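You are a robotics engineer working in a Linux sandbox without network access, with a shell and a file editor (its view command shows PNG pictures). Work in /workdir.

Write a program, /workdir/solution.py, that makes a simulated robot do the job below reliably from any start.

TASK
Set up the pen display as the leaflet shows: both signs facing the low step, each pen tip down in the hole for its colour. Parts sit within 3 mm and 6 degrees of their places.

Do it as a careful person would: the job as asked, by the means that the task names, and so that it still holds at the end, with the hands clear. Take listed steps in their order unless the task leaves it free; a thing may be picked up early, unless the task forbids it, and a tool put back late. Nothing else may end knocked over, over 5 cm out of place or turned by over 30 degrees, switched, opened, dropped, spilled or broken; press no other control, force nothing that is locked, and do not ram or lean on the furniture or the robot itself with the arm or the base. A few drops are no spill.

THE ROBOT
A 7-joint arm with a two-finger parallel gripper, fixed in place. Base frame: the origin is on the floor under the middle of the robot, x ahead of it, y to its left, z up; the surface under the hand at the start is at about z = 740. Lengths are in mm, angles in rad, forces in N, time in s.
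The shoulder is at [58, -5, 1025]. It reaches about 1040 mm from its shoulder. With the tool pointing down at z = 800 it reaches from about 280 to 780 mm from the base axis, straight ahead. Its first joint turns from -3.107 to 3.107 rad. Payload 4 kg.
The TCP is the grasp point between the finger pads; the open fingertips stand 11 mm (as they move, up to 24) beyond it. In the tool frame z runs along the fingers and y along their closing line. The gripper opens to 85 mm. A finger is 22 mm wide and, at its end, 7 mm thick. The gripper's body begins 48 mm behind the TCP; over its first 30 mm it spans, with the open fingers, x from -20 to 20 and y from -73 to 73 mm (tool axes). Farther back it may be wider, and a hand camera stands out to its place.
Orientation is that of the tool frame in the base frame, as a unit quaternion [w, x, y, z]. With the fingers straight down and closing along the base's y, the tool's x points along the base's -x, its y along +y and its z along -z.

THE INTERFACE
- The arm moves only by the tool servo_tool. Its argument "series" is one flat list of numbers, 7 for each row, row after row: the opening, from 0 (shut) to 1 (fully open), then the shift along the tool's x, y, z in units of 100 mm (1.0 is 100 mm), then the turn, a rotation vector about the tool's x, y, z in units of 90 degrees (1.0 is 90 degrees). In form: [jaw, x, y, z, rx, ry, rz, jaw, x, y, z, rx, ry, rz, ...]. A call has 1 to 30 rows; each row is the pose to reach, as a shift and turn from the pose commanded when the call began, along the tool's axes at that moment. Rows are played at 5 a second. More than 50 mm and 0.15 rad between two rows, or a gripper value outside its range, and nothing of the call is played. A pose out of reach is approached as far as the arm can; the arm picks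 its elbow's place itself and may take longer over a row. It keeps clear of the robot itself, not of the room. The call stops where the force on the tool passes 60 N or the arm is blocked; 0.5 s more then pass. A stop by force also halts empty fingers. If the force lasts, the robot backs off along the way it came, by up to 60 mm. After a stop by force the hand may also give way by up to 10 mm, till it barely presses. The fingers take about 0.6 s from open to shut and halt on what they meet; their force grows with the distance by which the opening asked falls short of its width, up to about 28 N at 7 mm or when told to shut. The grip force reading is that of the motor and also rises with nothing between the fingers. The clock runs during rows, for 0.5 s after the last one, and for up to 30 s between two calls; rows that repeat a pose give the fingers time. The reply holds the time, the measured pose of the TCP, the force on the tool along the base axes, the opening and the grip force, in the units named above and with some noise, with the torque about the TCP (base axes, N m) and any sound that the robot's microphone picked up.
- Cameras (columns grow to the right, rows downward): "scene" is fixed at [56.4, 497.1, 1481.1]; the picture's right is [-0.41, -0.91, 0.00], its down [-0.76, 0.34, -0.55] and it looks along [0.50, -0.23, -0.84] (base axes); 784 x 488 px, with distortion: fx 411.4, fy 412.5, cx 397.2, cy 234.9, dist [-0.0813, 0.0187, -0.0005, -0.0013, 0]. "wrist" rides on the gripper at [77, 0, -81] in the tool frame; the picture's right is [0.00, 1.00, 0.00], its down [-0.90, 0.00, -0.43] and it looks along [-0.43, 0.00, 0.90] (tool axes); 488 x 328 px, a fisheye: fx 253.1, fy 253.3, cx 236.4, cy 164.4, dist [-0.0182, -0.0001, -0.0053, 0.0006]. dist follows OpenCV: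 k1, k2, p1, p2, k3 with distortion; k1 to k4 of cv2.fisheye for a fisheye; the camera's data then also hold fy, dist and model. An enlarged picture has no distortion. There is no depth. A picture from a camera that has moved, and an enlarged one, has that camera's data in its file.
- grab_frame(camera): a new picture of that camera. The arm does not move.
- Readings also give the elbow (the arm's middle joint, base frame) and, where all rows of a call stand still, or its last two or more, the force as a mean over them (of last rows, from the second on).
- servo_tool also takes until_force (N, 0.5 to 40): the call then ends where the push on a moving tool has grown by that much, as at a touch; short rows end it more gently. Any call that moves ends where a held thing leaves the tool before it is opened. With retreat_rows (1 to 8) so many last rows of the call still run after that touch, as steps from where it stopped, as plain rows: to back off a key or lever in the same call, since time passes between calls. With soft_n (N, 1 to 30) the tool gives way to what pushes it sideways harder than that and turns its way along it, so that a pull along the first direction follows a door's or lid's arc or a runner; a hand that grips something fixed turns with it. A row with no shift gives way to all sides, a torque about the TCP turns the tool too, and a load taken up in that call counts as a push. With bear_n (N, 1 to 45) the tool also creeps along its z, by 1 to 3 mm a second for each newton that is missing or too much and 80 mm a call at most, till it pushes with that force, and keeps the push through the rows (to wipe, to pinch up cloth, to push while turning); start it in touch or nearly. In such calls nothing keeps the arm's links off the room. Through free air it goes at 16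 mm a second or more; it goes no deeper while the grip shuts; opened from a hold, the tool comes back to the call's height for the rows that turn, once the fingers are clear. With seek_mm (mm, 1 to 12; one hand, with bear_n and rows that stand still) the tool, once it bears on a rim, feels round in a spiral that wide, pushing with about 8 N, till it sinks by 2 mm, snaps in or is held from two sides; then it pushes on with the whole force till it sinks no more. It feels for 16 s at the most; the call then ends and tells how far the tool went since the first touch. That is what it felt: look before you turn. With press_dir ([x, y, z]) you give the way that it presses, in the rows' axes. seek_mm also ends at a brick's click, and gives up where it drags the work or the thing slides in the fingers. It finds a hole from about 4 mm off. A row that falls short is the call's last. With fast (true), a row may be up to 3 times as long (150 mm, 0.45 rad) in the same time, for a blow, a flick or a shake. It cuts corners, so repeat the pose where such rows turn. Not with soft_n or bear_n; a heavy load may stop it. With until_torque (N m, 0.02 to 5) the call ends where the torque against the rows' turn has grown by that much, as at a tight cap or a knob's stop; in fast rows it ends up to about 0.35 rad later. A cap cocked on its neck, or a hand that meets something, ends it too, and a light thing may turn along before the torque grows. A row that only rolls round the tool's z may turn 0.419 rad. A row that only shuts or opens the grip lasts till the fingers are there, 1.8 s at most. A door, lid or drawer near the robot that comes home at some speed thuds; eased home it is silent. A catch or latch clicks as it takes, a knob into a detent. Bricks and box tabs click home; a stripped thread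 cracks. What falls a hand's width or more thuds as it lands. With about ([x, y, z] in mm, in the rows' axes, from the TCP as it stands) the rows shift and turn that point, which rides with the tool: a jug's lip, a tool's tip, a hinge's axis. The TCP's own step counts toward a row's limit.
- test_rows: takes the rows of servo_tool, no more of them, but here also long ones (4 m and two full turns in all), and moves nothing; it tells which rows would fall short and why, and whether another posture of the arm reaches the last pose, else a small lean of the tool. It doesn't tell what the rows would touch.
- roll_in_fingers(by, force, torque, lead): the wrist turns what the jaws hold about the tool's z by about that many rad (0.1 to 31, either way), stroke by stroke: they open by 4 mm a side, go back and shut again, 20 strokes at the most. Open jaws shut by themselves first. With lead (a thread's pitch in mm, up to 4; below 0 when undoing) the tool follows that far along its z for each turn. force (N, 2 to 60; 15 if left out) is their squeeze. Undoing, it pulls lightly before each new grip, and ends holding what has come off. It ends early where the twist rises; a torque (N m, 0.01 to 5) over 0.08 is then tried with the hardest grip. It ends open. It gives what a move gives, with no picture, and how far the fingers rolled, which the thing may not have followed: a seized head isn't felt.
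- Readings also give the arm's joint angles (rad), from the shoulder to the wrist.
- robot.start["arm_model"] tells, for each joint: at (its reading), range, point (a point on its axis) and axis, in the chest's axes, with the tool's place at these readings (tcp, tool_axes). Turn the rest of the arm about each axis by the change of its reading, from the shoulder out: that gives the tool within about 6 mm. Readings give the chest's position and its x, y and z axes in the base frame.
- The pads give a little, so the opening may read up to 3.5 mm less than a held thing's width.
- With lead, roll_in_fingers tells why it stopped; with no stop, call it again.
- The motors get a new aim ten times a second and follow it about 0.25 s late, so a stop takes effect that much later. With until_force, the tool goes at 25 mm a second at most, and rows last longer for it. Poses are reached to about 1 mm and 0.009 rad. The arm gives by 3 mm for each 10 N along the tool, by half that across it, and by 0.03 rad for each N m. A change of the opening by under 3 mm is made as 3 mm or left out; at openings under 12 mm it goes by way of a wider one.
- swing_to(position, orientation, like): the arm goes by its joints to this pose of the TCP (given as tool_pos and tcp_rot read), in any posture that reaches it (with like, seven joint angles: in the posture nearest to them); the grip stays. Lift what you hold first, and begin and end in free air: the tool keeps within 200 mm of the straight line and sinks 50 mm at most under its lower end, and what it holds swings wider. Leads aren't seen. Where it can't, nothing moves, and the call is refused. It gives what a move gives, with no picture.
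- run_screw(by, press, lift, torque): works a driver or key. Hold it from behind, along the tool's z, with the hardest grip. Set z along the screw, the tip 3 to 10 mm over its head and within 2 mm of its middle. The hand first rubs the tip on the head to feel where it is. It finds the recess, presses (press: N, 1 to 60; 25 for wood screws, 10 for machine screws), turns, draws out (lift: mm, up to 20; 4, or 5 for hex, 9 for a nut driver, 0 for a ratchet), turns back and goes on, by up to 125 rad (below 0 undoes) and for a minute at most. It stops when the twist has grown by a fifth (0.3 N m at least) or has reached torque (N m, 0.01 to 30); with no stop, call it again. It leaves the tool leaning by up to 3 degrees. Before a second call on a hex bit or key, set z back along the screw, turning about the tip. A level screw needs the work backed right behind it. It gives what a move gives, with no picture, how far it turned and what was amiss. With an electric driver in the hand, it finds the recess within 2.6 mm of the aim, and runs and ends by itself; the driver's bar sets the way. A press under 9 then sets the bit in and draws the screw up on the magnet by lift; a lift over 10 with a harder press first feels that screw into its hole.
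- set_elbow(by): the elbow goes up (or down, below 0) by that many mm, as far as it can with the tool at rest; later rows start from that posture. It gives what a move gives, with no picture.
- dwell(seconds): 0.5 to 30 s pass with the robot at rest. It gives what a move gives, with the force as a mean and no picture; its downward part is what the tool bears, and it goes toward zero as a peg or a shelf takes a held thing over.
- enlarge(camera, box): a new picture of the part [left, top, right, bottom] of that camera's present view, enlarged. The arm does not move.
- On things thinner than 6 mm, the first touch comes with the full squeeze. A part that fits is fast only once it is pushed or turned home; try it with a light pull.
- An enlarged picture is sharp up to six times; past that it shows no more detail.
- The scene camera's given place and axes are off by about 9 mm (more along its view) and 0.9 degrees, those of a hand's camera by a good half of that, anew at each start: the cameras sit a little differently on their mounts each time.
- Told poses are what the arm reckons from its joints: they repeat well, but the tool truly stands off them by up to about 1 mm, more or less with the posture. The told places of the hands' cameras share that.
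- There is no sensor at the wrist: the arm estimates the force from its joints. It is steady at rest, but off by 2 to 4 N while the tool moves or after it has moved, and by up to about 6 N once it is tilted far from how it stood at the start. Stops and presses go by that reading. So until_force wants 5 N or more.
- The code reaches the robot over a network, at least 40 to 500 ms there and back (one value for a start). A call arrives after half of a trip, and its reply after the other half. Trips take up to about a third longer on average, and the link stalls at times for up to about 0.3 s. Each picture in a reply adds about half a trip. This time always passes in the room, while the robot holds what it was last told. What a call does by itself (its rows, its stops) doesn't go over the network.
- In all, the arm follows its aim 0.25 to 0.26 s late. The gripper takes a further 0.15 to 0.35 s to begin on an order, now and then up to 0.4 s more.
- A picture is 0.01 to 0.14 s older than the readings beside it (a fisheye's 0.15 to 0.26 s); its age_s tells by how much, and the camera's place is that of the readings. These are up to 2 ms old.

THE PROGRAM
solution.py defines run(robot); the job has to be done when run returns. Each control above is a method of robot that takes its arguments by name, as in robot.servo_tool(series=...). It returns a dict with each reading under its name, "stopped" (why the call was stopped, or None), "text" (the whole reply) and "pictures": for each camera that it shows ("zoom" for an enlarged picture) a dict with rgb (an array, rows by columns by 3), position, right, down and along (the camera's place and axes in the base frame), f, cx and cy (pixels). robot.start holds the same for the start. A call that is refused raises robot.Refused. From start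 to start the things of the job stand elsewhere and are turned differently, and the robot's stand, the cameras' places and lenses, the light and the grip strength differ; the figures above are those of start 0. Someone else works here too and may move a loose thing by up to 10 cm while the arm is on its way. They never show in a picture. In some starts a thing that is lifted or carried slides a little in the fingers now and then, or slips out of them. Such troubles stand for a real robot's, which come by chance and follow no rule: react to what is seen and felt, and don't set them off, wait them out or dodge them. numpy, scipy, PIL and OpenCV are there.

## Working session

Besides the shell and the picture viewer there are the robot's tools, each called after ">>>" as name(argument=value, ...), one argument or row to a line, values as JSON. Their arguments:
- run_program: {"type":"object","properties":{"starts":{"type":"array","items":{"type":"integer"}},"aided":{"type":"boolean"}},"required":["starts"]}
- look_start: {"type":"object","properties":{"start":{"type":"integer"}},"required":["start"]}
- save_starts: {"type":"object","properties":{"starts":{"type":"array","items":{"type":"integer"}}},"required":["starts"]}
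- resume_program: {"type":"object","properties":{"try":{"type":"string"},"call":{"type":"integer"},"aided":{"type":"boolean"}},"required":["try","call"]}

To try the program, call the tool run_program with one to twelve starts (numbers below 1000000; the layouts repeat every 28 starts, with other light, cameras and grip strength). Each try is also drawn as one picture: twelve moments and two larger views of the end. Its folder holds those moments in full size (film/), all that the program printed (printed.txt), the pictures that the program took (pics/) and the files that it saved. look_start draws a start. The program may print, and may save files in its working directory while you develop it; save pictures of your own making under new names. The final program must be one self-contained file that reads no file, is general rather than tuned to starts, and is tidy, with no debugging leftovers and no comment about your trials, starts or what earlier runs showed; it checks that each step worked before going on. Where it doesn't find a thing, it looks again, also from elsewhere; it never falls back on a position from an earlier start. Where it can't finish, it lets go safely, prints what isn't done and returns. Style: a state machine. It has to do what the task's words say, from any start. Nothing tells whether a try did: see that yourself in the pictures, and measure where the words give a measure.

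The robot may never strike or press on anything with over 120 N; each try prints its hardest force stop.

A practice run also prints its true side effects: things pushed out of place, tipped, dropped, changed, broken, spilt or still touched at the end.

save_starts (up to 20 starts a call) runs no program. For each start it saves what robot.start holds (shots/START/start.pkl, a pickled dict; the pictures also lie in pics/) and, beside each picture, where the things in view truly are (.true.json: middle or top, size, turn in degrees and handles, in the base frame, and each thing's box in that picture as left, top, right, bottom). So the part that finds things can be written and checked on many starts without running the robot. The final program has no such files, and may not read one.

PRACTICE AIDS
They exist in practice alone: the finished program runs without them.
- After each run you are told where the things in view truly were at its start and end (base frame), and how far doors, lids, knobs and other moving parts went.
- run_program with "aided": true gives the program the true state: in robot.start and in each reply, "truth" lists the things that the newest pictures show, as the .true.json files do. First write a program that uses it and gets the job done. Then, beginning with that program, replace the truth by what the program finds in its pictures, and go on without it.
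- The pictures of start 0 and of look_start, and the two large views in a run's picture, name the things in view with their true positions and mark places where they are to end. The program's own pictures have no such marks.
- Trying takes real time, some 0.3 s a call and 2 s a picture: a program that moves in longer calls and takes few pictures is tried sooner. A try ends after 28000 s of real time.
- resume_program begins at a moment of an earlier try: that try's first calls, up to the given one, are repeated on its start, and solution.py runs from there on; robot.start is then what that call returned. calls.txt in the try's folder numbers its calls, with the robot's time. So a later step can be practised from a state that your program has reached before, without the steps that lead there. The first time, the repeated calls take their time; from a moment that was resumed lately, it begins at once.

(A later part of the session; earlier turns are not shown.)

```bash
cd /workdir && cat dev/p5_look.py dev/p6_move.py
```

```text
# ---------------------------------------------------------------- finding things

ROUGH = doubt([5, 5, 8], [0.015, 0.015, 0.05])
ON_TABLE = doubt([2, 2, 0.6], [0.002, 0.002, 0.012])
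ASKEW = doubt([4, 4, 4], [0.1, 0.1, 0.06])


def ranked(fits):
    return sorted(fits, key=lambda fit: -fit.share ** 2 * np.sqrt(fit.count))


def find_level(holder, shape, centre, half, views, others, spread):
    """The best fit of a holder, dressed as shape, that lies within half of centre. Its outline fits either way round."""
    def either_way(T, views):
        return [refine(shape, T @ flat(0, 0, 0, flip), views, others, spread) for flip in HALF_TURNS]

    level, yaws = shift(*centre[:2], holder.height), np.arange(0, np.pi, 0.05)
    fits = [fit for view in views for T in sweep(holder.outline, level, view, others, half, yaws, 6)
            for fit in either_way(T, [view])]
    return ranked(either_way(hunt(shape, ranked(fits)[0].T, views, others, spread).T, views))[0]


def fit_steps(T, view, others, tool):
    """A side in the fingers shows only its rim: the edges across it tell how it has slid, the others how it leans."""
    slides = doubt([3, 0, 5], [0, 0.08, 0], tool)[:, [0, 2, 4]]
    slide = best_twists(lambda twists, blur: edge_scores(SIDE_STEPS, T, twists, view, others, blur), slides, 6000, 0.08)[0]
    return hunt(SIDE, T @ untwist(slide), [view], others, doubt([0.01, 0.6, 0.01], [0.006, 1e-4, 0.006], tool), 300)


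def pen_scores(hue, T, twists, view, others, blur):
    """By how much the hue is stronger just inside of a pen's outline than outside, at each of these twists from T."""
    heights = np.r_[0.5:24:1.5, 24:124:5, 124:145:1.5]
    radii = np.interp(heights, *PEN_PROFILE.T)[:, None]
    axis, side = heights[:, None] * UP, unit(np.cross(UP, apply(inv(T), view.camera[:3, 3])))
    inside = np.vstack([axis + k * np.maximum(radii - 1.2, 0) * side for k in (-1, 0, 1)])
    outside = np.vstack([axis + k * (radii + 1.2) * side for k in (-1, 1)] + [z * UP for z in np.r_[-7:-1, 149:155]])
    means = []
    for points in (inside, outside):
        points = points[view.unhidden(apply(T, points), others)]
        if len(points) < 12:
            return np.zeros(len(twists))
        means.append(lookup(view.field(blur, hue), scattered(view, T, twists, points)).mean(1))
    return means[0] - means[1]


def fit_pen(hue, T, views, others, spread, tries=1500):
    """A pen's glitter blurs its edges, so it is fitted by its colour. The colour's contrast stands for the share."""
    def score(twists, blur):
        return np.mean([pen_scores(hue, T, twists, view, others, blur) for view in views], 0)

    best = best_twists(score, spread, tries, 0.01)[:1]
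    found = T @ untwist(best[0])
    in_view = sum(view.unhidden(apply(found, np.arange(145.0)[:, None] * UP), others).sum() for view in views)
    return Fit(found, np.sqrt(max(score(best, 1.0)[0], 0.0) * 1.4), in_view)


def pen_colour(hue, T, views, others):
    """How well the upper end of a pen at T, where it doesn't mirror the light, agrees with the hue."""
    points = apply(T, np.arange(122.0, 145.0, 0.5)[:, None] * UP)
    colours = np.vstack([lookup(view.soft, view.pixels(points[view.unhidden(points, others)])) for view in views])
    return float(likeness(colours, hue).mean()) if len(colours) else 0.0


def hue_patches(view, hue, z, width, others):
    """The larger patches of this hue that are less wide than width, each as points at height z."""
    image, plane = view.top_down(z, view.camera[:2, 3], 560, 2.0)
    mask = cv2.morphologyEx(likeness(image, hue), cv2.MORPH_TOPHAT, np.ones((width // 2, width // 2))) > 0.25
    mask[mask] = view.unhidden(plane[mask], others)
    count, labels = cv2.connectedComponents(cv2.morphologyEx(mask.astype(np.uint8), cv2.MORPH_CLOSE, np.ones((3, 3))))
    sizes = np.bincount(labels.ravel())
    return [plane[labels == k] for k in sorted(range(1, count), key=lambda k: -sizes[k])[:5] if sizes[k] > 80]


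def loosely(part, T):
    """The doubt about a part near T that may lean on something."""
    middle = shift(*part.shape.middle)
    if part.kind is not PENS:
        return doubt([5] * 3, [0.14] * 3, middle)
    if T[2, 2] > 0.7:
        return doubt([5, 5, 10], [0.25, 0.25, 1e-4], shift(0, 0, 30))
    return doubt([16, 8, 16], [0.12, 0.3, 1e-4], middle)


def fit_near(part, T, views, others, spread, tries=1500):
    if part.kind is PENS:
        return fit_pen(part.hue, T, views, others, spread, tries)
    return hunt(part.shape, T, views, others, spread, tries)


def lying_poses(part, view, others):
    """Poses in which the view may show the part lying on the table or on a holder."""
    kind, poses = part.kind, []
    if kind is PENS:
        for patch in hue_patches(view, part.hue, TABLE_Z + 45, 26, others):
            along = np.linalg.svd(patch - patch.mean(0), full_matrices=False)[2][0]
            middle = patch.mean(0)
            for z in (TABLE_Z + 6, TABLE_Z + 45):
                at = middle + (middle - view.camera[:3, 3]) * (middle[2] - z - 5) / (view.camera[2, 3] - middle[2])
                poses.append(kind.lying(X_UP, *at[:2], z, np.arctan2(along[1], along[0])))
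        return poses
    areas = [(view.camera[:2, 3], 330)] if part.hue is None else \
        [(patch.mean(0)[:2], 50) for patch in hue_patches(view, part.hue, TABLE_Z + 45, 110, others)]
    poses = [T for centre, half in areas for lie in kind.lies for z in (TABLE_Z, TABLE_Z + 22) for T in
             sweep(part.shape, kind.lying(lie, *centre, z), view, others, half, np.arange(0, 6.28, 0.06))]
    return [fit.T for fit in ranked(refine(part.shape, T, [view], others, ASKEW) for T in poses)[:6]]


def guess_poses(part, view, world):
    """Fits of a lost part to the view, best first: lying loose, in a seat or under the place where it was last."""
    others, last = world.solids(part), part.last_pose
    seated = [min((seat.T @ flat(0, 0, 0, spin) for spin in HALF_TURNS), key=lambda T: apart(T, last)[1])
              for seat in world.seats_for(part)]
    fits = [fit_near(part, T, [view], others, loosely(part, T), 3000)
            for T in seated + [world.fallen(part, last)] + lying_poses(part, view, others)]
    return ranked(fit for fit in fits if fit.good(0.5) and world.can_be_at(part, fit.T))


def fit_loose(part, T, views, others):
    """The part's pose near T, from close views. A pen may lie either way round, a sign on either face."""
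    starts = [fit_near(part, T, views, others, loosely(part, T), 6000).T]
    if part.kind is PENS and T[2, 2] < 0.7:
        starts.append(starts[0] @ turn_about(PEN.middle, (np.pi, 0, 0)))
    fits = ranked(fit_near(part, start, views, others, 0.3 * loosely(part, start)) for start in starts)
    log("  loose", [round(fit.share, 3) for fit in fits])  #dbg
    if part.kind in (PRICES, HEADERS) and not faces_front(part.shape, fits[0].T, views, others):
        fits[0].T = fits[0].T @ flat(0, 0, 0, np.pi)
    return fits[0]


def faces_front(sign, T, views, others):
    """Whether a sign at T has its print on the front. Print makes the brightness of a face vary."""
    x, z = np.meshgrid(np.arange(-65.0, 65.0, 0.7), np.arange(12.0, sign.high[2] - 5, 0.7))
    votes = 0.0
    for view in views:
        facing = -unit(apply(inv(T), view.camera[:3, 3]) - sign.middle)[1]
        points = apply(T, np.stack([x, np.full_like(x, -2 * np.sign(facing)), z], -1))
        seen = view.unhidden(points.reshape(-1, 3), others).reshape(x.shape)
        grey = lookup(view.soft, view.pixels(points)).mean(2)
        steps = np.abs(grey[:, 3:] - grey[:, :-3])[seen[:, 3:] & seen[:, :-3]]
        if len(steps) > 300:
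            log("  print", round(facing, 2), steps.mean() / (grey.mean() + 20))  #dbg
            votes += facing * np.clip(steps.mean() / (grey.mean() + 20) / 0.026 - 1, -1, 1)
    return votes >= 0


# ---------------------------------------------------------------- moving among the things

DRAG_OPENING = 36


class Transfer:
    """One move of a part: the grasp, the seat that it goes to and its pose there, in the holder's frame."""

    def __init__(self, grasp, seat, seated, cost):
        self.grasp, self.seat, self.seated, self.cost = grasp, seat, seated, cost

    @property
    def T(self):
        return self.seat.holder.T @ self.seated


class Mover:
    """Chooses poses and ways for the hand that keep clear of the things and within the arm's reach."""

    def __init__(self, arm, world):
        self.arm, self.world = arm, world

    def body(self, T):
        """Points all over the hand at T and what it holds, with room for that to slide and swing down."""
        points = [apply(T, hand_points(round(self.arm.width))[::3])]
        for part in self.world.parts:
            if part.holder is self.arm:
                overhang = np.linalg.norm((apply(T @ part.local, part.kind.balance) - apply(T, (0, 0, 10)))[:2])
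                points += [apply(T @ part.local, part.kind.points) - sag * UP for sag in (0, 20 + 1.6 * overhang)]
        return np.vstack(points)

    def rising(self, T, height):
        """The way up from T: straight as far as the arm reaches, then tipping."""
        return [T, shift(0, 0, np.clip(self.arm.headroom(T), 0, max(height, 0))) @ T,
                self.arm.reachable(shift(0, 0, max(height, 0)) @ T)]

    def sinking(self, T):
        """The way down to T from the hand's present height."""
        return self.rising(T, self.arm.aim[2, 3] - T[2, 3])[::-1]

    def above(self, T, least, margin):
        """T raised until the hand is over all that stands within margin of it."""
        return self.rising(T, max(least, self.world.lift_needed(self.body(T), margin)))[-1]

    def vantage(self, target, yaw, distance):
        """A pose from which the hand camera has the target in the clear part of its picture."""
        target = np.asarray(target, float)
        for far in distance + 30 * np.arange(8):
            T = self.arm.reachable(hand_down(target + (far - 81) * UP, yaw) @ shift(0.27 * far - 77), target)
            if self.world.gap(self.body(T)) > 20:
                break
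        return T

    def legs_to(self, goal):
        """The way to the goal: straight if that is free, else over the things between and then down.

        The elbow may sink where the hand tips much, so that is done high up."""
        arm, world = self.arm, self.world
        path = arm.crossing(arm.aim, goal)
        tipping = max(goal[2, 2], arm.aim[2, 2]) > -0.7 and apart(goal, arm.aim)[1] > 0.3
        if not tipping and all(world.gap(self.body(T)) >= 30 and arm.stretch(T) < 2 for T in path):
            return [path]
        level = max(TABLE_Z + 330 * tipping, *(T[2, 3] + max(world.lift_needed(self.body(T)), 0) for T in path))
        for height in level + np.array([0, 20, 40, 70]):
            across = [arm.reachable(shift(0, 0, height - T[2, 3]) @ T) for T in path]
            if all(world.gap(self.body(T)) >= 14 for T in across):
                break
        log("  way", round(min(world.gap(self.body(T)) for T in across), 1), "level", round(height))  #dbg
        return [self.rising(arm.aim, height - arm.aim[2, 3]) + across, self.rising(goal, height - goal[2, 3])[::-1]]

    def travel(self, goal):
        arm = self.arm
        for _ in range(2):
            for leg in self.legs_to(goal):
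                if not arm.play(arm.through(leg) + leg[-1:]):
                    log("  travel stop", arm.reply["stopped"], arm.joints)  #dbg
                    if np.linalg.norm(arm.force) > 15:
                        raise Trouble("the hand met something on its way")
                    break
                arm.keep_elbow_up()
            distance, angle = apart(goal, arm.T)
            if distance < 5 and angle < 0.04:
                return
            log("  travel miss", distance, angle, arm.reply["stopped"], arm.joints)  #dbg
        raise Trouble("the hand did not get there")

    # ---- choosing grasps

    def hand_cost(self, part, T, opening, lift):
        """How awkward it is to have the hand at T, and to come and go; infinite where it lacks room or reach."""
        stretch, roll = self.arm.stretch(shift(0, 0, lift) @ T), abs(self.arm.roll_at(T))
        if T[2, 2] > -0.45 or stretch > 7:
            return np.inf
        poses = [shift(0, 0, up) @ T @ shift(0, 0, -back) for up, back in ((1.5, 0), (1.5, 15), (6, 24), (20, 0), (30, 30))]
        gap = self.world.gap(np.vstack([apply(E, hand_points(opening)) for E in poses]), part)
        if gap < -1:
            return np.inf
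        return max(2 - gap, 0) + 0.3 * max(stretch + 5, 0) + 0.15 * roll + 2 * max(roll - 2.7, 0)

    def puts(self, part, seat, grasps, onward):
        """The moves into the seat. onward(T) is the cost of what has to follow from there."""
        for spin in part.kind.spins if seat.local[2, 2] > 0.9 else [0]:
            seated = seat.local @ flat(0, 0, 0, spin)
            rest = onward(seat.holder.T @ seated)
            for grasp in grasps if rest < np.inf else ():
                hand = seat.holder.T @ shift(0, -60 * seat.tilt) @ seated @ grasp.T
                cost = self.hand_cost(part, hand, grasp.parting, seat.sink + 8)
                looks_back = 1 + (seated @ grasp.T)[1, 0] if seat is part.seat else 0
                if cost < np.inf:
                    yield Transfer(grasp, seat, seated, rest + cost + grasp.cost + 3 * looks_back)

    def cheapest(self, part, T, moves):
        """The cheapest of the moves for a part at T, with its whole cost; infinite if none can take it there."""
        lift, best = self.world.lift_to_free(part, T), (np.inf, None)
        for move in moves:
            if move.cost < best[0]:
                cost = move.cost + self.hand_cost(part, T @ move.grasp.T, move.grasp.opening, lift)
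                best = min(best, (cost, move), key=lambda option: option[0])
        return best

    def routes(self, part, grasps):
        """Yields the moves into the part's seat, then those that come one, two and three new grasps before them."""
        seats, moves = [part.seat], None
        for _ in range(4):
            later = moves and [move for move in moves if move.grasp in part.kind.grasps]
            found = [move for seat in seats for move in self.puts(
                part, seat, grasps, lambda T: 0.0 if later is None else self.cheapest(part, T, later)[0])]
            moves = list({move.grasp: move for move in sorted(found, key=lambda move: -move.cost)}.values())[::-1]
            yield moves
            seats = self.world.stopovers(part)

    def plan(self, part):
        """The part's next move: to its seat or, where no grasp serves at both ends, to a stopover. None if there is none."""
        options = (self.cheapest(part, part.T, moves) for moves in self.routes(part, part.kind.grasps))
        return next((move for cost, move in options if cost < np.inf), None)

    def replan(self, part, grasp):
        """The next move of a part that is held in this grasp. None if there is none."""
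        return next((move for moves in self.routes(part, part.kind.grasps + [grasp]) for move in moves
                     if move.grasp is grasp), None)

    def drag_way(self, part):
        """Where the fingertips press on a flat part that they can't get round, and the step to drag it by; or None.

        They press behind its middle, so that its leading edge doesn't dig in."""
        points, middle = apply(part.T, part.kind.points), apply(part.T, part.kind.balance)
        if part.kind is PENS or np.ptp(points[:, 2]) > 45:
            return None
        middle[2] = points[np.linalg.norm((points - middle)[:, :2], axis=1) < 12, 2].max()
        moves = [move for moves in self.routes(part, part.kind.grasps) for move in moves]
        heading = np.arctan2(*np.linalg.svd((points - middle)[:, :2], full_matrices=False)[2][0, ::-1])
        room = min(self.world.gap(points + 3 * UP, part), 1.0)
        for length in (16, 30, 45, 60):
            for way in (np.array([np.cos(angle), np.sin(angle), 0]) for angle in heading + EIGHTH_TURNS[[2, 6, 0, 4, 1, 3, 5, 7]]):
                if all(self.world.gap(points + k * length * way + 3 * UP, part) >= room
                       and self.cheapest(part, shift(*k * length * way) @ part.T, moves)[0] < np.inf for k in (1, 0.7)):
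                    hands = [hand_down(middle - 9 * way, heading + turn, lean)
                             @ shift(-11 * np.sign(lean), 0, -finger_reach(DRAG_OPENING))
                             for turn in QUARTER_TURNS[1::2] for lean in (0.15, -0.15, 0.4, -0.4)]
                    costs = [sum(self.hand_cost(part, shift(*k * length * way) @ hand, DRAG_OPENING, 0) for k in (0, 1))
                             for hand in hands]
                    if min(costs) < np.inf:
                        return hands[np.argmin(costs)], shift(*length * way)
        return None
```

```bash
cd /workdir && cat dev/p7_job.py
```

```text
# ---------------------------------------------------------------- the job

TROUBLES_PER_PART, TROUBLES_IN_ALL = 8, 24

# Where a part is set down, attempt after attempt: steps along and across the fingers' pads.
NUDGES = [(0, 0), (0, 0), (1, 0), (-1, 0), (0, 0.6), (0, -0.6), (2, 0), (-2, 0), (0, 0)]


class Job:
    """The state machine. Each state does one step, checks it and returns the next state, or raises Trouble."""

    def __init__(self, robot):
        self.robot = robot
        self.arm = Arm(robot)
        self.eyes = Eyes(robot, self.arm)
        self.world = World(self.arm)
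        self.mover = Mover(self.arm, self.world)
        self.overviews = []
        self.part = self.transfer = self.origin = None
        self.attempts = self.troubles = 0
        self.surveyed = False

    def run(self):
        state = self.find_base
        state = resume(self) or state  #dbg
        while state:
            state = hook(self, state) or state  #dbg
            try:
                state = state()
            except (Trouble, self.robot.Refused) as trouble:
                print(f"{state.__name__} {self.part.name if self.part else ''}: {trouble}")
                log("TROUBLE", trouble, self.arm.reply["t"], self.arm.width, self.arm.reply["stopped"])  #dbg
                state = self.after_trouble(state)
        missing = [part.name for part in self.world.parts if not part.done]
        print("Not done: " + ", ".join(missing) if missing else "The pen display is set up.")
        verdict(self)  #dbg

    def after_trouble(self, state):
        self.troubles += 1
        if self.part:
            self.part.troubles += 1
        if state == self.park:
            return None
        if state == self.put_back or self.troubles > TROUBLES_IN_ALL + 2:
            return self.park
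        return self.recover

    # ---- looking

    def facing(self, target):
        """The yaw that keeps the wrist's present roll over the target."""
        return np.arctan2(target[1], target[0]) + np.clip(self.arm.roll_at(self.arm.T), -2.2, 2.2)

    def go_and_see(self, target, distance, yaw=None):
        self.mover.travel(self.mover.vantage(target, self.facing(target) if yaw is None else yaw, distance))

    def look_round(self, centre, radius):
        """Goes over centre and then round it, and yields a wide view from each place."""
        bearing = np.arctan2(centre[1], centre[0])
        spots = [(0, 0)] + [(radius * np.cos(bearing + a), radius * np.sin(bearing + a)) for a in (1.57, 3.14, -1.57, 0)]
        for k, spot in enumerate(spots):
            target = np.array([*np.add(centre[:2], spot), TABLE_Z])
            target[:2] = unit(target[:2]) * np.clip(np.linalg.norm(target[:2]), 380, 700)
            self.go_and_see(target, 420, np.arctan2(target[1], target[0]) + 1.3 * (-1) ** k)
            yield self.eyes.wide()

    def spot_holder(self, holder, views, centre, half):
        """Searches the views for the holder. Tells whether it is there."""
        shape, others = self.world.dressed(holder)
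        spread = ON_TABLE if self.surveyed or holder is not self.world.base else ROUGH
        fit = find_level(holder, shape, centre, half, views, others, spread)
        log("  spot", holder.name, twist(fit.T), round(fit.share, 2), fit.count)  #dbg
        if fit.good(0.6, 100):
            holder.set(fit.T)
        return fit.good(0.6, 100)

    def find_holder(self, holder, centre, half):
        if not any(self.spot_holder(holder, [view], centre, half) for view in self.look_round(centre, 0.6 * half)):
            raise Trouble(f"the {holder.name} is nowhere to be seen")

    def measure_holder(self, holder):
        """Fits the holder and its load to a new picture. Returns that view, or None if the holder isn't there."""
        shape, others = self.world.dressed(holder)
        view = self.eyes.close(shape, holder.T, others)
        fit = hunt(shape, flat(*holder.T[:2, 3], holder.height, yaw_of(holder.T)), [view], others, ON_TABLE)
        log("  holder", holder.name, twist(inv(holder.T) @ fit.T), round(fit.share, 2), fit.count)  #dbg
        if fit.good(0.62):
            holder.set(fit.T)
        return view if fit.good(0.62) or fit.blind else None

    def measure_part(self, part, *spreads):
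        """Fits the part to a new picture, with more doubt only where that fits clearly better. Tells whether it is there."""
        others = self.world.solids(part)
        view = self.eyes.close(part.shape, part.T, others, 18)
        best = None
        for spread in spreads:
            fit = fit_near(part, part.T, [view], others, spread)
            if best is None or fit.share > best.share + 0.08:
                best = fit
            log("  part", twist(inv(part.T) @ fit.T), round(fit.share, 2), fit.count)  #dbg
            if best.good(0.75, 20):
                break
        seen = best.good(0.45 if part.kind is PENS else 0.6, 20)
        if seen and part.kind is not PENS:
            part.set(best.T)
        return seen or best.blind

    def measure_held(self):
        """Follows a part that has slid in the fingers, as far as the camera can tell."""
        part, tool = self.part, inv(self.part.local)
        if self.transfer.grasp.width > 20:
            self.measure_part(part, doubt([1.5, 0.5, 1.5], [0.006, 0.02, 0.006], tool),
                              doubt([5, 0.5, 7], [0.01, 0.12, 0.01], tool))
        elif part.kind is SIDES:
            others = self.world.solids(part)
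            fit = fit_steps(part.T, self.eyes.close(SIDE, part.T, others, 18), others, tool)
            log("  steps", twist(inv(part.T) @ fit.T), round(fit.share, 2), fit.count)  #dbg
            part.set(fit.T)
        elif part.kind is not PENS:
            self.measure_part(part, doubt([2.5, 0.5, 0.01], [0.006, 1e-4, 0.006], shift(*tool[:3, 3])))

    def examine(self, part, T):
        """The fit of a part that is expected near T, to pictures from two sides."""
        centre, others, views = apply(T, part.shape.middle), self.world.solids(part), []
        for roll in (1, -1) if self.arm.roll_at(self.arm.T) > 0 else (-1, 1):
            self.go_and_see(centre, max(250, TABLE_Z + 320 - centre[2]), np.arctan2(centre[1], centre[0]) + 1.2 * roll)
            views.append(self.eyes.close(part.shape, T, others, 30))
        fit = fit_loose(part, T, views, others)
        fit.T = self.world.rested(part, fit.T)
        log("  examine", twist(fit.T), round(fit.share, 2), fit.count, self.world.can_be_at(part, fit.T))  #dbg
        return fit if self.world.can_be_at(part, fit.T) else Fit(T, 0, 0)

    def settle(self, part, seat, seated):
        """Notes the part as sitting in the seat if it was measured there. Tells whether it was."""
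        distance, angle = apart(seat.holder.T @ seated, part.T)
        log("  settle", twist(inv(seat.holder.T @ seated) @ part.T)) if distance < 20 and angle < 0.4 else 0  #dbg
        sits = distance < (6 if part.kind is PENS else 2.4) and angle < (0.07 if seat is part.seat else 0.035)
        if sits:
            part.sit(seat, seated)
        return sits

    def found_at(self, part, T):
        """Notes where the part was found: in a seat, or loose."""
        part.rest_on(None, T)
        seats = self.world.free(self.world.rests[part.kind] + [part.seat])
        any(self.settle(part, seat, seat.local @ flat(0, 0, 0, spin))
            for seat in seats for spin in (part.kind.spins if seat is part.seat else QUARTER_TURNS))

    # ---- states: getting to know the table

    def find_base(self):
        arm, base = self.arm, self.world.base
        self.part, self.surveyed, self.overviews = None, False, []
        found = not self.troubles and self.spot_holder(base, [self.eyes.lens], arm.T[:3, 3], 500)
        arm.play(arm.through(self.mover.rising(arm.T, TABLE_Z + 340 - arm.T[2, 3])))
        if not found:
            self.find_holder(base, arm.T[:3, 3], 500)
        return self.calibrate

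    def calibrate(self):
        """Learns from six views of the base how the hand camera sits."""
        eyes, base = self.eyes, self.world.base
        centre, views, poses = base.T[:3, 3], [], []
        for distance, roll in ((400, 2.1), (400, 0), (400, -2.1), (240, -2.1), (240, 0), (240, 2.1)):
            self.go_and_see(centre, distance, np.arctan2(centre[1], centre[0]) + roll)
            if distance > 300:
                self.overviews.append(eyes.wide())
            views.append(eyes.close(BASE, base.T, [], 16))
            poses.append(find_level(base, BASE, centre, 45, views[-1:], [], 2 * ROUGH).T)
            mount, T, residual = calibrate(views, poses, eyes.told_mount)
            if residual > 2.0:
                raise Trouble("the views of the base disagree")
            eyes.mount = mount
            base.set(T)
        log("  base", twist(T), "residual", residual, twist(inv(eyes.told_mount) @ mount))  #dbg
        for view in self.overviews:
            view.mount = eyes.mount
        return self.find_boards

    def find_boards(self):
        centre = self.world.base.centre
        for board in (self.world.pen_board, self.world.parts_board):
            if not self.spot_holder(board, self.overviews, centre, 500):
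                self.find_holder(board, centre, 500)
        return self.read_pen_board

    def read_pen_board(self):
        """Tells the pens apart by their colours, and the signs' faces by their print."""
        world, board, views = self.world, self.world.pen_board, []
        for side, y in ((1, 70), (-1, -20)):
            self.go_and_see(apply(board.T, (0, y, 20)), 360, yaw_of(board.T) + side * np.pi / 2)
            views.append(self.measure_holder(board))
        if not all(views):
            raise Trouble("the pen board is not where it was")
        shares = np.array([[pen_colour(pen.hue, other.T, views, world.solids(other)) for other in world.pens]
                           for pen in world.pens])
        sockets = [world.pens[k].place for k in linear_sum_assignment(-shares)[1]]
        log("  colours", shares[linear_sum_assignment(-shares)])  #dbg
        for pen, socket in zip(world.pens, sockets):
            pen.sit(socket, socket.local)
        for sign in world.signs:
            if not faces_front(sign.shape, sign.T, views, world.solids(sign)):
                sign.local = sign.local @ flat(0, 0, 0, np.pi)
        self.surveyed, self.part = True, world.riser
        world.riser.last_pose = world.parts_board.T @ flat(70, 60, 0, np.pi / 2)
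        return self.search

    # ---- states: moving one part

    def choose(self):
        """Takes a part of the leaflet's next step that the fingers can get at. Without the stand, nothing can follow."""
        waiting = [part for part in self.world.parts if not part.done]
        hopeful = [part for part in waiting if part.troubles < TROUBLES_PER_PART]
        self.part = None
        if any(part.kind in STAND and part not in hopeful for part in waiting):
            return self.park
        if not hopeful:
            return self.inspect
        for self.part in [part for part in hopeful if part.step == hopeful[0].step]:
            if not self.part.known:
                return self.search
            self.transfer = self.mover.plan(self.part)
            if self.transfer:
                return self.approach
        return self.drag

    def approach(self):
        """Goes over the part and makes sure that it is there."""
        part = self.part
        log("  plan", self.transfer.seat.holder.name, twist(self.transfer.seated), "grasp", twist(self.transfer.grasp.T), round(self.transfer.cost, 1))  #dbg
        self.arm.jaw = self.transfer.grasp.opening / 85
        self.mover.travel(self.mover.above(part.T @ self.transfer.grasp.T, 50, 60))
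        if part.kind is PENS and part.holder and not self.measure_holder(part.holder):
            raise Trouble(f"the {part.holder.name} is not where it was")
        if not self.measure_part(part, part.kind.play, 2.5 * part.kind.play):
            raise Trouble("it is not where it was")
        return self.take

    def take(self):
        arm, part, grasp = self.arm, self.part, self.transfer.grasp
        pick, lift = part.T @ grasp.T, self.world.lift_to_free(part, part.T)
        arm.play(arm.through(self.mover.sinking(shift(0, 0, 6) @ pick @ shift(0, 0, -24)), 20))
        if not arm.play(arm.through([shift(0, 0, 6) @ pick, pick, pick], 5), until_force=12):
            log("  touch", twist(inv(pick) @ arm.T))  #dbg
            if apart(pick, arm.T)[0] > 4:
                raise Trouble("the fingers met something")
            arm.move(shift(0, 0, 1.5) @ arm.aim)
        arm.open_to(0)
        log("  grip", arm.width, arm.force, twist(inv(pick) @ arm.T))  #dbg
        if not -3.7 < arm.width - grasp.width < 2.5:
            raise Trouble("the fingers closed on something else")
        self.origin = arm.T
        part.rest_on(arm, arm.T @ untwist(twist(inv(arm.T) @ pick) * (1, 0, 1, 0, 1, 0)) @ inv(grasp.T))
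        arm.move(shift(0, 0, lift) @ arm.aim, step=8)
        return self.carry

    def hand_for(self, height, aside=(0, 0, 0)):
        """The tool's pose that puts the held part so high over its seat."""
        seat = self.transfer.seat
        frame = seat.holder.T @ shift(*seat.local[:3, 3])
        tipped = frame @ turn_about((0, 0, 16), (seat.tilt, 0, 0)) @ shift(0, 0, height) @ inv(frame)
        return shift(*aside) @ tipped @ self.transfer.T @ inv(self.part.local)

    def height(self):
        balance = self.part.kind.balance
        return apply(self.part.T, balance)[2] - apply(self.transfer.T, balance)[2]

    def lower(self, poses, force):
        """Lowers the part until it touches. A touch higher than the seat's rim shows that it has slid by so much."""
        if self.arm.play(poses, until_force=force):
            return
        excess = self.height() - self.transfer.seat.sink - 1.5
        log("  felt", self.height(), self.arm.force, str(self.arm.reply["stopped"])[:30])  #dbg
        if excess > 32:
            raise Trouble("something is in the way")
        if excess > 1:
            self.part.set(shift(0, 0, -excess) @ self.part.T)

    def carry(self):
        """Brings the part over its seat, looks whether that is still there, and goes down to it."""
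        part, seat, grasp, self.attempts = self.part, self.transfer.seat, self.transfer.grasp, 0
        aside = -8 * seat.holder.T[:3, 1] * (part.kind is RAILS)
        self.mover.travel(self.mover.above(self.hand_for(seat.sink + 8, aside), 15, 25))
        self.measure_held()
        if apart(grasp.T, inv(part.local))[1] > 0.12:
            return self.rethink
        if not self.measure_holder(seat.holder):
            return self.follow_holder
        self.lower(self.arm.through(self.mover.sinking(self.hand_for(seat.sink + 8, aside)), 5), 12)
        return self.insert

    def rethink(self):
        """Finds a new move for a part that has swung in the fingers."""
        self.part.troubles += 1
        transfer = self.mover.replan(self.part, Grasp(inv(self.part.local), self.transfer.grasp.widths))
        if transfer is None or self.part.troubles >= TROUBLES_PER_PART:
            return self.put_back
        self.transfer = transfer
        return self.carry

    def follow_holder(self):
        """Finds the base or board again, with the part in the hand."""
        holder = self.transfer.seat.holder
        self.find_holder(holder, holder.centre, 200)
        return self.rethink

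    def insert(self):
        """Lines the part up with its seat and lowers it; where it lands on a rim, lifts it for another attempt."""
        arm, seat = self.arm, self.transfer.seat
        pointed = self.part.kind is PENS and seat.sink > 0
        if self.height() < seat.sink + 5:
            arm.move(shift(0, 0, seat.sink + 8 - self.height()) @ arm.aim, step=6)
        if self.attempts == len(NUDGES):
            self.part.troubles += 1
            return self.put_back
        if not self.measure_holder(seat.holder):
            return self.follow_holder
        across = unit(arm.T[:3, 1] * (1, 1, 0))
        aside = (6 if pointed else 2) * np.dot(NUDGES[self.attempts], [np.cross(across, UP), across])
        self.attempts += 1
        arm.move(self.hand_for(seat.sink + 3, aside), step=6)
        way = [self.hand_for(seat.sink - 20, aside), self.hand_for(seat.sink - 32), self.hand_for(seat.drop)] if pointed \
            else [self.hand_for(seat.drop, aside)]
        self.lower(arm.through(way + way[-1:], 4 if pointed else 2), 8)
        log("  down ", twist(inv(self.transfer.T) @ self.part.T), seat.holder.T[:3, :3].T @ arm.force)  #dbg
        self.measure_held()
        log("  seen ", twist(inv(self.transfer.T) @ self.part.T))  #dbg
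        upright = apart(self.transfer.T, self.part.T)[1] < 0.06 + seat.tilt
        return self.release if upright and self.height() < seat.caught else self.insert

    def release(self):
        """Lets go and draws back. Behind a tipped part there is no room: there the hand leaves toward the front."""
        arm, seat = self.arm, self.transfer.seat
        back = arm.aim
        if seat.tilt:
            arm.open_to(self.transfer.grasp.parting, shift(*-0.8 * seat.T[:3, 1]) @ arm.aim)
            back = turn_about(apply(seat.T, (0, 0, self.part.shape.high[2] - 2.5)), (0.22 - seat.tilt) * seat.T[:3, 0]) @ arm.aim
        else:
            arm.open_to(self.transfer.grasp.parting)
        self.part.rest_on(seat.holder, self.transfer.T)
        way = self.mover.rising(back @ shift(0, 0, -30), 30)
        arm.play(arm.through([back] + way + way[-1:], 10))
        return self.check if seat is self.part.seat else self.locate

    def check(self):
        """Sees whether the part sits in its seat. If it stands there askew, it is taken anew."""
        part = self.part
        if part in self.world.signs:
            self.go_and_see(part.centre, 230, yaw_of(part.holder.T) - np.pi / 2)
            self.measure_holder(part.holder)
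        if not self.measure_part(part, part.kind.play, 2 * part.kind.play if part.kind is PENS else ASKEW):
            raise Trouble("it is not in its place")
        return self.choose if self.settle(part, self.transfer.seat, self.transfer.seated) else self.locate

    # ---- states: when something has gone wrong

    def locate(self):
        """Measures a part that has been left somewhere for a new grasp."""
        self.part.troubles += 1
        fit = self.examine(self.part, self.part.T)
        if not fit.good(0.62):
            return self.search
        self.found_at(self.part, fit.T)
        return self.choose

    def drag(self):
        """Drags a flat part with the fingertips to where they can get round it."""
        arm, part, way = self.arm, self.part, self.mover.drag_way(self.part)
        if way is None:
            part.troubles += 2
            raise Trouble("the fingers cannot get at it")
        hand, step = way
        log("  drag", twist(hand), step[:3, 3])  #dbg
        arm.jaw = DRAG_OPENING / 85
        self.mover.travel(self.mover.above(hand, 30, 40))
        arm.play(arm.through(self.mover.sinking(shift(0, 0, 8) @ hand), 15))
        if arm.move(shift(0, 0, -6) @ hand, step=3, until_force=6):
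            raise Trouble("it is not under the fingers")
        arm.play([arm.aim] * 4 + arm.line(step @ arm.aim, 2.5), bear_n=6)
        part.rest_on(None, step @ part.T)
        arm.play(arm.through(self.mover.rising(arm.aim, 45), 10))
        return self.locate

    def put_back(self):
        """Sets the part down where it was taken."""
        arm, part = self.arm, self.part
        self.mover.travel(self.mover.above(self.origin, 30, 25))
        arm.play(arm.through(self.mover.sinking(self.origin), 4), until_force=8)
        arm.open_to(self.transfer.grasp.opening)
        part.rest_on(None, part.T)
        arm.play(arm.through(self.mover.rising(arm.aim @ shift(0, 0, -30), 30), 10))
        return self.survey

    def recover(self):
        """Gets the hand clear, then carries on with the part or looks at everything again."""
        arm, part = self.arm, self.part
        held = part is not None and part.holder is arm
        if held and arm.holding:
            return self.carry if part.troubles < TROUBLES_PER_PART and self.troubles < TROUBLES_IN_ALL else self.put_back
        if held:
            part.lose()
        elif part is not None and part.known:
            part.rest_on(None, part.T)
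        arm.open_to(max(arm.width + 6, 16))
        arm.play(arm.through(self.mover.rising(arm.aim, max(45, TABLE_Z + 250 - arm.aim[2, 3])), 10))
        if self.troubles >= TROUBLES_IN_ALL:
            return self.park
        return self.survey if self.surveyed else self.find_base

    def survey(self):
        """Measures the base and the boards anew with the parts that wait on them, and finds one that has been moved."""
        for holder in self.world.holders:
            self.go_and_see(holder.centre, 400)
            if not self.measure_holder(holder):
                self.find_holder(holder, holder.centre, 200)
            for part in self.world.parts:
                if part.holder is holder and part.kind in STAND and not part.done:
                    self.measure_part(part, part.kind.play)
        return self.search if self.part and self.part.troubles < TROUBLES_PER_PART else self.choose

    def search(self):
        """Looks for the part all round its last place. A clear fit ends the search; else the best one is taken."""
        part, tried, fits = self.part, [], [Fit(None, 0, 0)]
        part.lose()
        for view in self.look_round(part.last_pose[:3, 3], 220):
            guesses = guess_poses(part, view, self.world)
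            log("  guesses", [(twist(g.T).round(1).tolist(), round(g.share, 2), g.count) for g in guesses[:4]])  #dbg
            for guess in guesses[:3]:
                if not fits[0].good(part.kind.clear_fit) and not any(part.kind.alike(guess.T, T) for T in tried):
                    tried.append(guess.T)
                    fits = ranked(fits + [self.examine(part, guess.T)])
            if fits[0].good(part.kind.clear_fit):
                break
        if not fits[0].good(0.62):
            part.troubles += 3
            raise Trouble("it is nowhere to be seen")
        self.found_at(part, fits[0].T)
        return self.choose

    # ---- states: the end

    def inspect(self):
        """Looks the whole display over. A sign or pen that has left its place is set in again."""
        world, views = self.world, []
        for turn in (-0.6, 0.6):
            self.go_and_see(apply(world.base.T, (0, 0, 90)), 330, yaw_of(world.base.T) - np.pi / 2 + turn)
            views.append(self.measure_holder(world.base))
        if not all(views):
            raise Trouble("the base is not where it was")
        for part in world.signs + world.pens:
            if part.done:
                fit = fit_near(part, part.T, views, world.solids(part), 2 * part.kind.play)
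                log("  inspect", part.name, twist(inv(part.T) @ fit.T), round(fit.share, 2), fit.count)  #dbg
                if not fit.good(0.45) or (part.kind is not PENS and apart(part.T, fit.T)[0] > 2.6):
                    self.part = part
                    raise Trouble("it has left its place")
        return self.park

    def park(self):
        """Leaves the hand empty, open and well over the table."""
        arm = self.arm
        if arm.holding:
            arm.move(shift(0, 0, TABLE_Z - arm.aim[2, 3]) @ arm.aim, step=5, until_force=8)
            arm.open_to(arm.width + 14)
            self.part.lose()
        arm.play(arm.through(self.mover.rising(arm.aim, TABLE_Z + 340 - arm.aim[2, 3])))
        arm.open_to(85)
        return None


def run(robot):
    Job(robot).run()
```

```bash
cd /workdir && cat dev/hooks.py dev/dbg.py; ls runs | tail -12; sed -n '/price sign/,$p' runs/025_start45/log.txt | cut -c1-200 | head -150
```

```text
MODE = open("/workdir/dev/mode.txt").read().split() or [""]
START = int(os.getcwd().split("start")[-1])
RNG = np.random.default_rng(START)
FAULTS = {}
if MODE[0] == "faults":
    FAULTS = eval(open("/workdir/dev/faults.txt").read()).get(START, {})
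def true_name(p):
    return {"left side": "stepped side", "right side": "stepped side", "riser": "riser block", "low rail": "pen rail", "high rail": "pen rail"}.get(p.name, p.name.replace(" pen", " click pen"))
def truths(job):
    seen = {}
    for cam in ("scene", "wrist"):
        for t in job.robot.grab_frame(camera=cam).get("truth", []): seen[t["name"], tuple(t["centre"])] = t
    return list(seen.values())
def resume(job):
    return None
def let_slip(job, h, along=0.0):
    arm = job.arm; w = arm.width
    if along:
        goal = job.mover.above(job.hand_for(job.transfer.seat.sink + 8), 15, 25)
        rows = arm.through(job.mover.legs_to(goal)[0]); k = max(1, int(len(rows) * along))
        arm.play(rows[:k]); more = rows[k:k + 3] or [arm.aim]
    else:
        rows = arm.line(shift(0, 0, h) @ arm.aim, 30)
        more = arm.line(shift(0, 0, min(h + 60, arm.headroom(arm.aim))) @ arm.aim, 20, rows[-1])
        arm.play(rows)
    arm.jaw = (w + 4) / 85
    arm.play([arm.aim] * 2); job.part.lose()
    arm.play(more + more[-1:] * 2)
def hook(job, state):
    log(f"[{job.arm.reply['t']:.0f}]", state.__name__, job.part.name if job.part else "")
    if state.__name__ == "carry" and job.part.name in FAULTS:
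        f = FAULTS.pop(job.part.name)
        def slip():
            let_slip(job, *f)
            raise Trouble("injected slip")
        return slip
    if state.__name__ == "choose" and "until" in FAULTS and not [k for k in FAULTS if k != "until"] and all(p.done for p in job.world.parts if p.step <= FAULTS["until"]):
        return job.park
def verdict(job):
    try:
        seen = truths(job)
        if not seen: return
        b = [t for t in seen if t["name"] == "resin base"][0]
        B = flat(*b["centre"][:2], 764, yaw_of(job.world.base.T)); out = []
        for p in job.world.parts:
            if "until" in FAULTS and p.step > FAULTS["until"]: continue
            want = apply(B @ p.seat.local, p.shape.middle)
            c = [t for t in seen if t["name"] == true_name(p)]
            if not c: out.append(p.name[:5] + "?"); continue
            t = min(c, key=lambda t: np.linalg.norm(t["centre"] - want)); d = np.linalg.norm(t["centre"] - want)
            if d > 2.8 or t["tilt"] > 4: out.append(f"{p.name} {d:.1f}mm {t['tilt']}deg")
        print("VERDICT", out or "ok", "t", round(job.arm.reply["t"]))
    except Exception as e:
        print("verdict failed", repr(e))
import time, os, pickle, glob  #dbg
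np.set_printoptions(precision=3, suppress=True, linewidth=190)  #dbg
def log(*a):  #dbg
    with open("log.txt", "a") as f: print(*a, file=f)  #dbg
exec(open("/workdir/dev/hooks.py").read()) if os.path.exists("/workdir/dev/hooks.py") else None  #dbg
022_start23
022_start25
023_start0
024_start0
025_start17
025_start22
025_start23
025_start25
025_start45
025_start47
025_start48
025_start51
[387] approach price sign
  plan base [  0. -54.   4.   0.   0.   0.] grasp [ 4.     0.    36.     3.142  0.     0.   ] 6.3
  way 18.0 level 992
  part [ 1.059 -0.98   0.055  0.012  0.    -0.001] 0.98 160
[395] take price sign
  grip 4.1 [ 0.4  0.4 -0.2] [ 0.134 -0.326 -0.389  0.003 -0.004  0.001]
[404] carry price sign
  way 18.0 level 937
  part [ 0.285 -0.434 -0.    -0.     0.    -0.001] 0.44 46
  holder base [ 0.081 -0.763 -0.031  0.    -0.001  0.002] 0.89 561
[421] insert price sign
  holder base [-0.3   -0.311  0.289  0.001 -0.    -0.002] 0.88 475
  down  [-0.223 -0.287  7.895  0.067  0.017  0.004] [-1.571 -1.074  4.   ]
  part [ 0.226 -0.415  0.     0.001  0.    -0.003] 0.55 56
  seen  [-0.223 -0.287  7.895  0.067  0.017  0.004]
[426] release price sign
[432] check price sign
  way 30.0 level 933
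  holder base [-0.601  0.919 -0.443 -0.    -0.001  0.003] 0.82 563
  part [-0.637 -0.844 -0.012 -0.004 -0.     0.009] 0.88 227
  settle [-0.637 -0.844 -0.012 -0.004 -0.     0.009]
[440] choose price sign
[440] approach header sign
  plan base [  0.  57. 164.   0.   0.   0.] grasp [ 4.     0.    41.     3.142  0.     0.   ] 3.5
  way 30.0 level 934
  part [ 2.22  -0.831  0.135  0.016  0.    -0.001] 1.0 105
[449] take header sign
  grip 4.1 [ 2.7  1.1 -0.5] [-0.6   -0.103  0.085  0.004 -0.002  0.001]
[457] carry header sign
  way 18.0 level 1037
  part [-0.011 -0.019 -0.     0.002  0.    -0.002] 0.34 32
  holder base [ 1.929  0.387 -0.377  0.001  0.    -0.003] 0.7 599
[473] insert header sign
  holder base [ 0.09  -0.643  0.093  0.001 -0.    -0.   ] 0.7 577
  down  [ 0.439  0.264  0.135 -0.    -0.002 -0.001] [-1.459 -2.373  3.   ]
  part [-0.005 -0.235  0.     0.002  0.    -0.003] 0.36 32
  seen  [ 0.439  0.264  0.135 -0.    -0.002 -0.001]
[479] release header sign
[485] check header sign
  way 30.0 level 1102
  holder base [ 0.322  0.479  0.313  0.001 -0.002  0.005] 0.7 894
  part [-0.32  -0.394 -0.169  0.002 -0.     0.004] 0.97 261
  settle [-0.32  -0.394 -0.169  0.002 -0.     0.004]
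[491] choose header sign
[491] approach green pen
  plan base [-40.     24.     25.5     0.      0.      3.142] grasp [  0.      0.    134.      2.221   2.221   0.   ] 0.0
  way 30.0 level 1102
  holder pen board [ 0.19  -1.506  0.299  0.     0.001  0.   ] 0.93 355
  part [-0.606 -1.347  0.261  0.022 -0.006  0.   ] 0.83 87
[501] take green pen
  grip 11.2 [1.3 0.2 0.8] [-0.015  0.712 -0.646  0.002  0.005  0.001]
[511] carry green pen
  way 18.0 level 1151
  holder base [-1.132  0.052  0.23   0.001 -0.002 -0.   ] 0.78 1075
[524] insert green pen
  holder base [-0.106 -0.131 -0.015 -0.    -0.001 -0.   ] 0.81 1074
  down  [-0.554 -0.195  1.68  -0.002  0.003 -0.001] [-1.379 -0.166 -0.4  ]
  seen  [-0.554 -0.195  1.68  -0.002  0.003 -0.001]
[530] release green pen
[535] check green pen
  part [1.292 0.624 0.267 0.034 0.    0.   ] 0.88 73
  settle [ 0.  0.  0.  0.  0. -0.]
[535] choose green pen
[535] approach blue pen
  plan base [ 0.    24.    25.5    0.     0.     3.142] grasp [  0.      0.    134.      2.221   2.221   0.   ] 0.0
  way 18.0 level 1020
  holder pen board [ 0.599  0.491 -0.261 -0.     0.001  0.   ] 0.94 384
  part [-3.44  -2.264 -1.835  0.027  0.014  0.   ] 0.99 102
[543] take blue pen
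  grip 11.2 [ 0.  -1.3 -1. ] [ 0.479  0.312 -0.007  0.005 -0.002  0.003]
[552] carry blue pen
  way 18.0 level 1151
  holder base [-0.013  0.084 -0.274  0.001 -0.001  0.002] 0.76 1081
[565] insert blue pen
  holder base [ 0.028 -0.364  0.159  0.001 -0.001 -0.   ] 0.77 1036
  down  [-0.443 -0.577  2.139 -0.006  0.002 -0.   ] [-0.3   -0.101 -1.   ]
  seen  [-0.443 -0.577  2.139 -0.006  0.002 -0.   ]
[572] release blue pen
[577] check blue pen
  part [ 1.109 -0.343 -0.076  0.032 -0.001  0.   ] 1.07 87
  settle [0. 0. 0. 0. 0. 0.]
[577] choose blue pen
[577] approach purple pen
  plan base [40.    24.    25.5    0.     0.     3.142] grasp [  0.      0.    134.      2.221   2.221   0.   ] 0.0
  way 18.0 level 1020
  holder pen board [-0.715  0.843 -0.432  0.     0.001 -0.001] 0.94 366
  part [ 0.417 -0.916  1.927  0.017  0.023 -0.   ] 0.8 86
[585] take purple pen
  grip 11.2 [ 0.1 -1.2 -0.7] [ 0.043  0.446 -0.338  0.002  0.005  0.001]
[594] carry purple pen
  way 18.0 level 1150
  holder base [ 0.187 -0.409 -0.243  0.002 -0.001  0.002] 0.75 997
[607] insert purple pen
  holder base [-0.414  0.006  0.12   0.001 -0.001 -0.001] 0.77 993
  down  [-0.736 -0.276  1.729 -0.002  0.007  0.001] [-3.036 -2.785 -1.   ]
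  seen  [-0.736 -0.276  1.729 -0.002  0.007  0.001]
[614] release purple pen
[618] check purple pen
  part [ 0.058 -0.596  0.232  0.035  0.026  0.   ] 0.96 79
  settle [0. 0. 0. 0. 0. 0.]
[618] choose purple pen
[618] approach red pen
  plan base [-40.    -22.     -6.5     0.      0.      3.142] grasp [  0.      0.    134.      2.221   2.221   0.   ] 0.0
  way 18.0 level 1020
  holder pen board [ 0.671 -1.442  0.939 -0.     0.001  0.   ] 0.89 397
  part [ 1.87  -0.87   2.566  0.015  0.01  -0.   ] 1.04 111
[627] take red pen
  grip 11.2 [ 0.4 -0.7 -1. ] [-0.018 -0.031  0.001 -0.006 -0.002  0.003]
[637] carry red pen
  way 22.7 level 1083
  holder base [-0.289  1.059  0.32  -0.    -0.001 -0.002] 0.76 790
[649] insert red pen
  holder base [-0.163  0.132  0.121 -0.001 -0.001 -0.   ] 0.75 723
  down  [ 0.484  0.329  2.425  0.001 -0.002 -0.   ] [-1.644  1.013 -0.6  ]
  seen  [ 0.484  0.329  2.425  0.001 -0.002 -0.   ]
[656] release red pen
[660] check red pen
  part [ 2.197 -0.789  2.855  0.02  -0.007 -0.   ] 1.02 86
  settle [-0.  0.  0.  0.  0.  0.]
[660] choose red pen
[660] approach gold pen
  plan base [  0.    -22.     -6.5     0.      0.      3.142] grasp [  0.      0.    134.      2.221   2.221   0.   ] 0.0
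  way 18.0 level 1020
  holder pen board [-0.402  1.103 -0.894  0.     0.001  0.001] 0.9 413
  part [-0.019 -0.01   0.13   0.001 -0.003  0.   ] 0.81 85
[668] take gold pen
  grip 11.2 [ 0.6  0.9 -0.4] [ 0.366  0.342 -0.892  0.001 -0.002  0.004]
[677] carry gold pen
  way 18.0 level 1152
  holder base [ 0.237 -0.61  -0.249 -0.    -0.001  0.001] 0.75 793
[690] insert gold pen
  holder base [-0.499  0.158  0.056 -0.001 -0.001 -0.001] 0.76 734
  down  [ 0.386  0.377  2.024  0.001 -0.002 -0.006] [-1.959 -0.228  1.4  ]
  seen  [ 0.386  0.377  2.024  0.001 -0.002 -0.006]
[697] release gold pen
[701] check gold pen
  part [ 0.989 -0.111 -0.833  0.044  0.002  0.   ] 1.03 84
  settle [0. 0. 0. 0. 0. 0.]
[701] choose gold pen
[701] approach pink pen
  plan base [ 40.    -22.     -6.5     0.      0.      3.142] grasp [  0.      0.    134.      2.221   2.221   0.   ] 0.0
  way 18.0 level 1020
  holder pen board [-0.401 -0.363  0.247  0.     0.001 -0.002] 0.95 383
  part [ 1.307 -0.521  0.432  0.027 -0.018  0.   ] 0.82 86
[710] take pink pen
  grip 11.2 [ 1.5 -0.7 -1.1] [ 0.032  0.121 -0.445 -0.004  0.005 -0.002]
[720] carry pink pen
  way 18.0 level 1151
  holder base [ 0.246 -0.496 -0.314  0.    -0.001  0.001] 0.71 727
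[734] insert pink pen
```

```bash
cd /workdir && sed -n '/insert pink pen/,$p' runs/025_start45/log.txt | cut -c1-200 | head -60; ls runs/025_start45 runs/025_start45/film; ls runs/025_start45/pics | wc -l; cat runs/025_start45/printed.txt | head -20; sed -n 1,5p runs/025_start45/calls.txt | cut -c1-250
```

```text
[734] insert pink pen
  holder base [-0.132  0.023 -0.003 -0.    -0.001  0.   ] 0.69 639
  down  [ 0.411  0.213  1.892  0.004 -0.004 -0.   ] [-2.817 -1.247 -0.3  ]
  seen  [ 0.411  0.213  1.892  0.004 -0.004 -0.   ]
[740] release pink pen
[745] check pink pen
  part [ 0.699  1.017  0.868  0.044 -0.022 -0.   ] 0.88 73
  settle [-0.  0.  0.  0.  0.  0.]
[745] choose pink pen
[745] inspect 
  way 30.0 level 1103
  holder base [ 1.091  0.316  0.11   0.    -0.002 -0.001] 0.79 1016
  holder base [ 0.013 -0.004 -0.146  0.001 -0.002 -0.002] 0.76 973
  inspect price sign [-1.914 -1.942  0.278  0.018  0.     0.031] 0.94 461
TROUBLE it has left its place 755.5 19.2 None
[756] recover price sign
[761] survey price sign
  holder base [-0.354 -0.414  0.085 -0.    -0.002  0.001] 0.83 849
  holder pen board [ 0.341  0.133  0.397 -0.     0.     0.003] 0.93 474
  holder parts board [-1.089  3.154 -0.737 -0.     0.     0.002] 0.9 218
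[775] search price sign
  guesses [([437.7, 445.2, 768.2, 0.1, 0.2, 2.5], 0.89, 223), ([437.6, 445.3, 768.1, 0.1, 0.2, 2.5], 0.89, 222), ([414.5, 459.5, 766.6, 0.6, 1.9, 1.8], 0.85, 227), ([414.5, 459.5, 766.5, -1.5, 0.5, -0
  loose [0.81]
  print 0.12 0.028503237
  print 0.03 0.028269295
  examine [439.017 450.05  769.439  -0.087   0.026   2.523] 0.81 388 True
  settle [-1.124 -1.554  1.624 -0.002  0.068  0.03 ]
[797] choose price sign
[797] drag price sign
TROUBLE the fingers cannot get at it 796.7 25.2 None
[797] recover price sign
[805] survey price sign
  holder base [ 0.386  0.801  0.166 -0.001 -0.002 -0.002] 0.85 881
  holder pen board [ 0.101  0.015  0.052  0.002  0.    -0.001] 0.9 508
  holder parts board [-0.009 -0.264  0.042 -0.     0.    -0.001] 1.0 226
[819] search price sign
  guesses [([436.8, 447.6, 769.6, -0.0, 0.2, 2.5], 0.93, 228), ([437.6, 445.5, 768.4, 0.1, 0.2, 2.5], 0.9, 226), ([414.7, 459.6, 766.5, -1.5, 0.5, -0.5], 0.83, 231), ([453.8, 429.7, 764.3, -1.5, 0.5, 
  loose [0.778]
  print 0.07 0.00868857
  print -0.03 0.01420799
  examine [438.244 448.838 773.214  -0.083  -0.051  -0.619] 0.78 367 True
  loose [0.697]
  print 0.98 0.02352233
  print 0.97 0.025286894
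  examine [414.613 459.217 762.491   0.651   1.892   1.817] 0.7 272 False
  guesses [([436.5, 447.7, 768.2, 0.0, 0.2, 2.5], 0.95, 127), ([439.8, 451.1, 769.5, -0.1, 0.0, 2.5], 0.95, 121), ([341.3, 870.4, 763.9, 1.4, 1.1, 1.0], 0.57, 172), ([333.7, 842.5, 764.7, -1.1, 1.5, -
  way 30.0 level 959
  loose [0.185]
  print -0.66 0.0061774547
  print -0.7 0.010898294
  examine [343.79  876.227 769.11    1.065   1.259   0.692] 0.19 113 False
  guesses [([280.9, 131.0, 764.8, 0.7, 1.8, 1.7], 0.83, 198), ([281.2, 130.5, 764.6, -1.6, 0.6, -0.6], 0.83, 198), ([302.7, 154.5, 763.4, 1.4, -0.6, -0.6], 0.81, 212), ([301.9, 145.9, 741.4, 1.4, -0.6
  loose [0.463]
  print -1.0 0.023092294
  print -0.89 0.018631985
  examine [273.308 133.906 772.502   0.575   1.904   1.561] 0.46 277 True
  guesses [([624.0, 256.3, 762.7, 0.7, 1.8, 1.8], 0.86, 240), ([624.1, 256.1, 762.9, -1.5, 0.6, -0.6], 0.83, 239), ([589.2, 196.1, 750.0, 0.0, 0.1, 2.4], 0.9, 162), ([647.5, 278.0, 763.0, -0.7, -1.8, 
  loose [0.505]
  print -0.97 0.015094591
  print -0.97 0.012131525
runs/025_start45:
calls.txt
film
film.png
log.txt
pics
printed.txt
solution.py

runs/025_start45/film:
00_0s.png
01_39s.png
02_94s.png
03_135s.png
04_198s.png
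05_279s.png
06_437s.png
07_607s.png
08_796s.png
09_934s.png
10_1095s.png
11_1214s.png
328
inspect price sign: it has left its place
drag price sign: the fingers cannot get at it
drag price sign: the fingers cannot get at it
drag price sign: the fingers cannot get at it
Not done: price sign
VERDICT ['price sign 6.3mm 5deg', 'green pen 3.0mm 1deg'] t 1213
1 3.0 s servo_tool
2 6.0 s servo_tool
3 6.4 s grab_frame
4 6.9 s enlarge
5 12.7 s servo_tool
```

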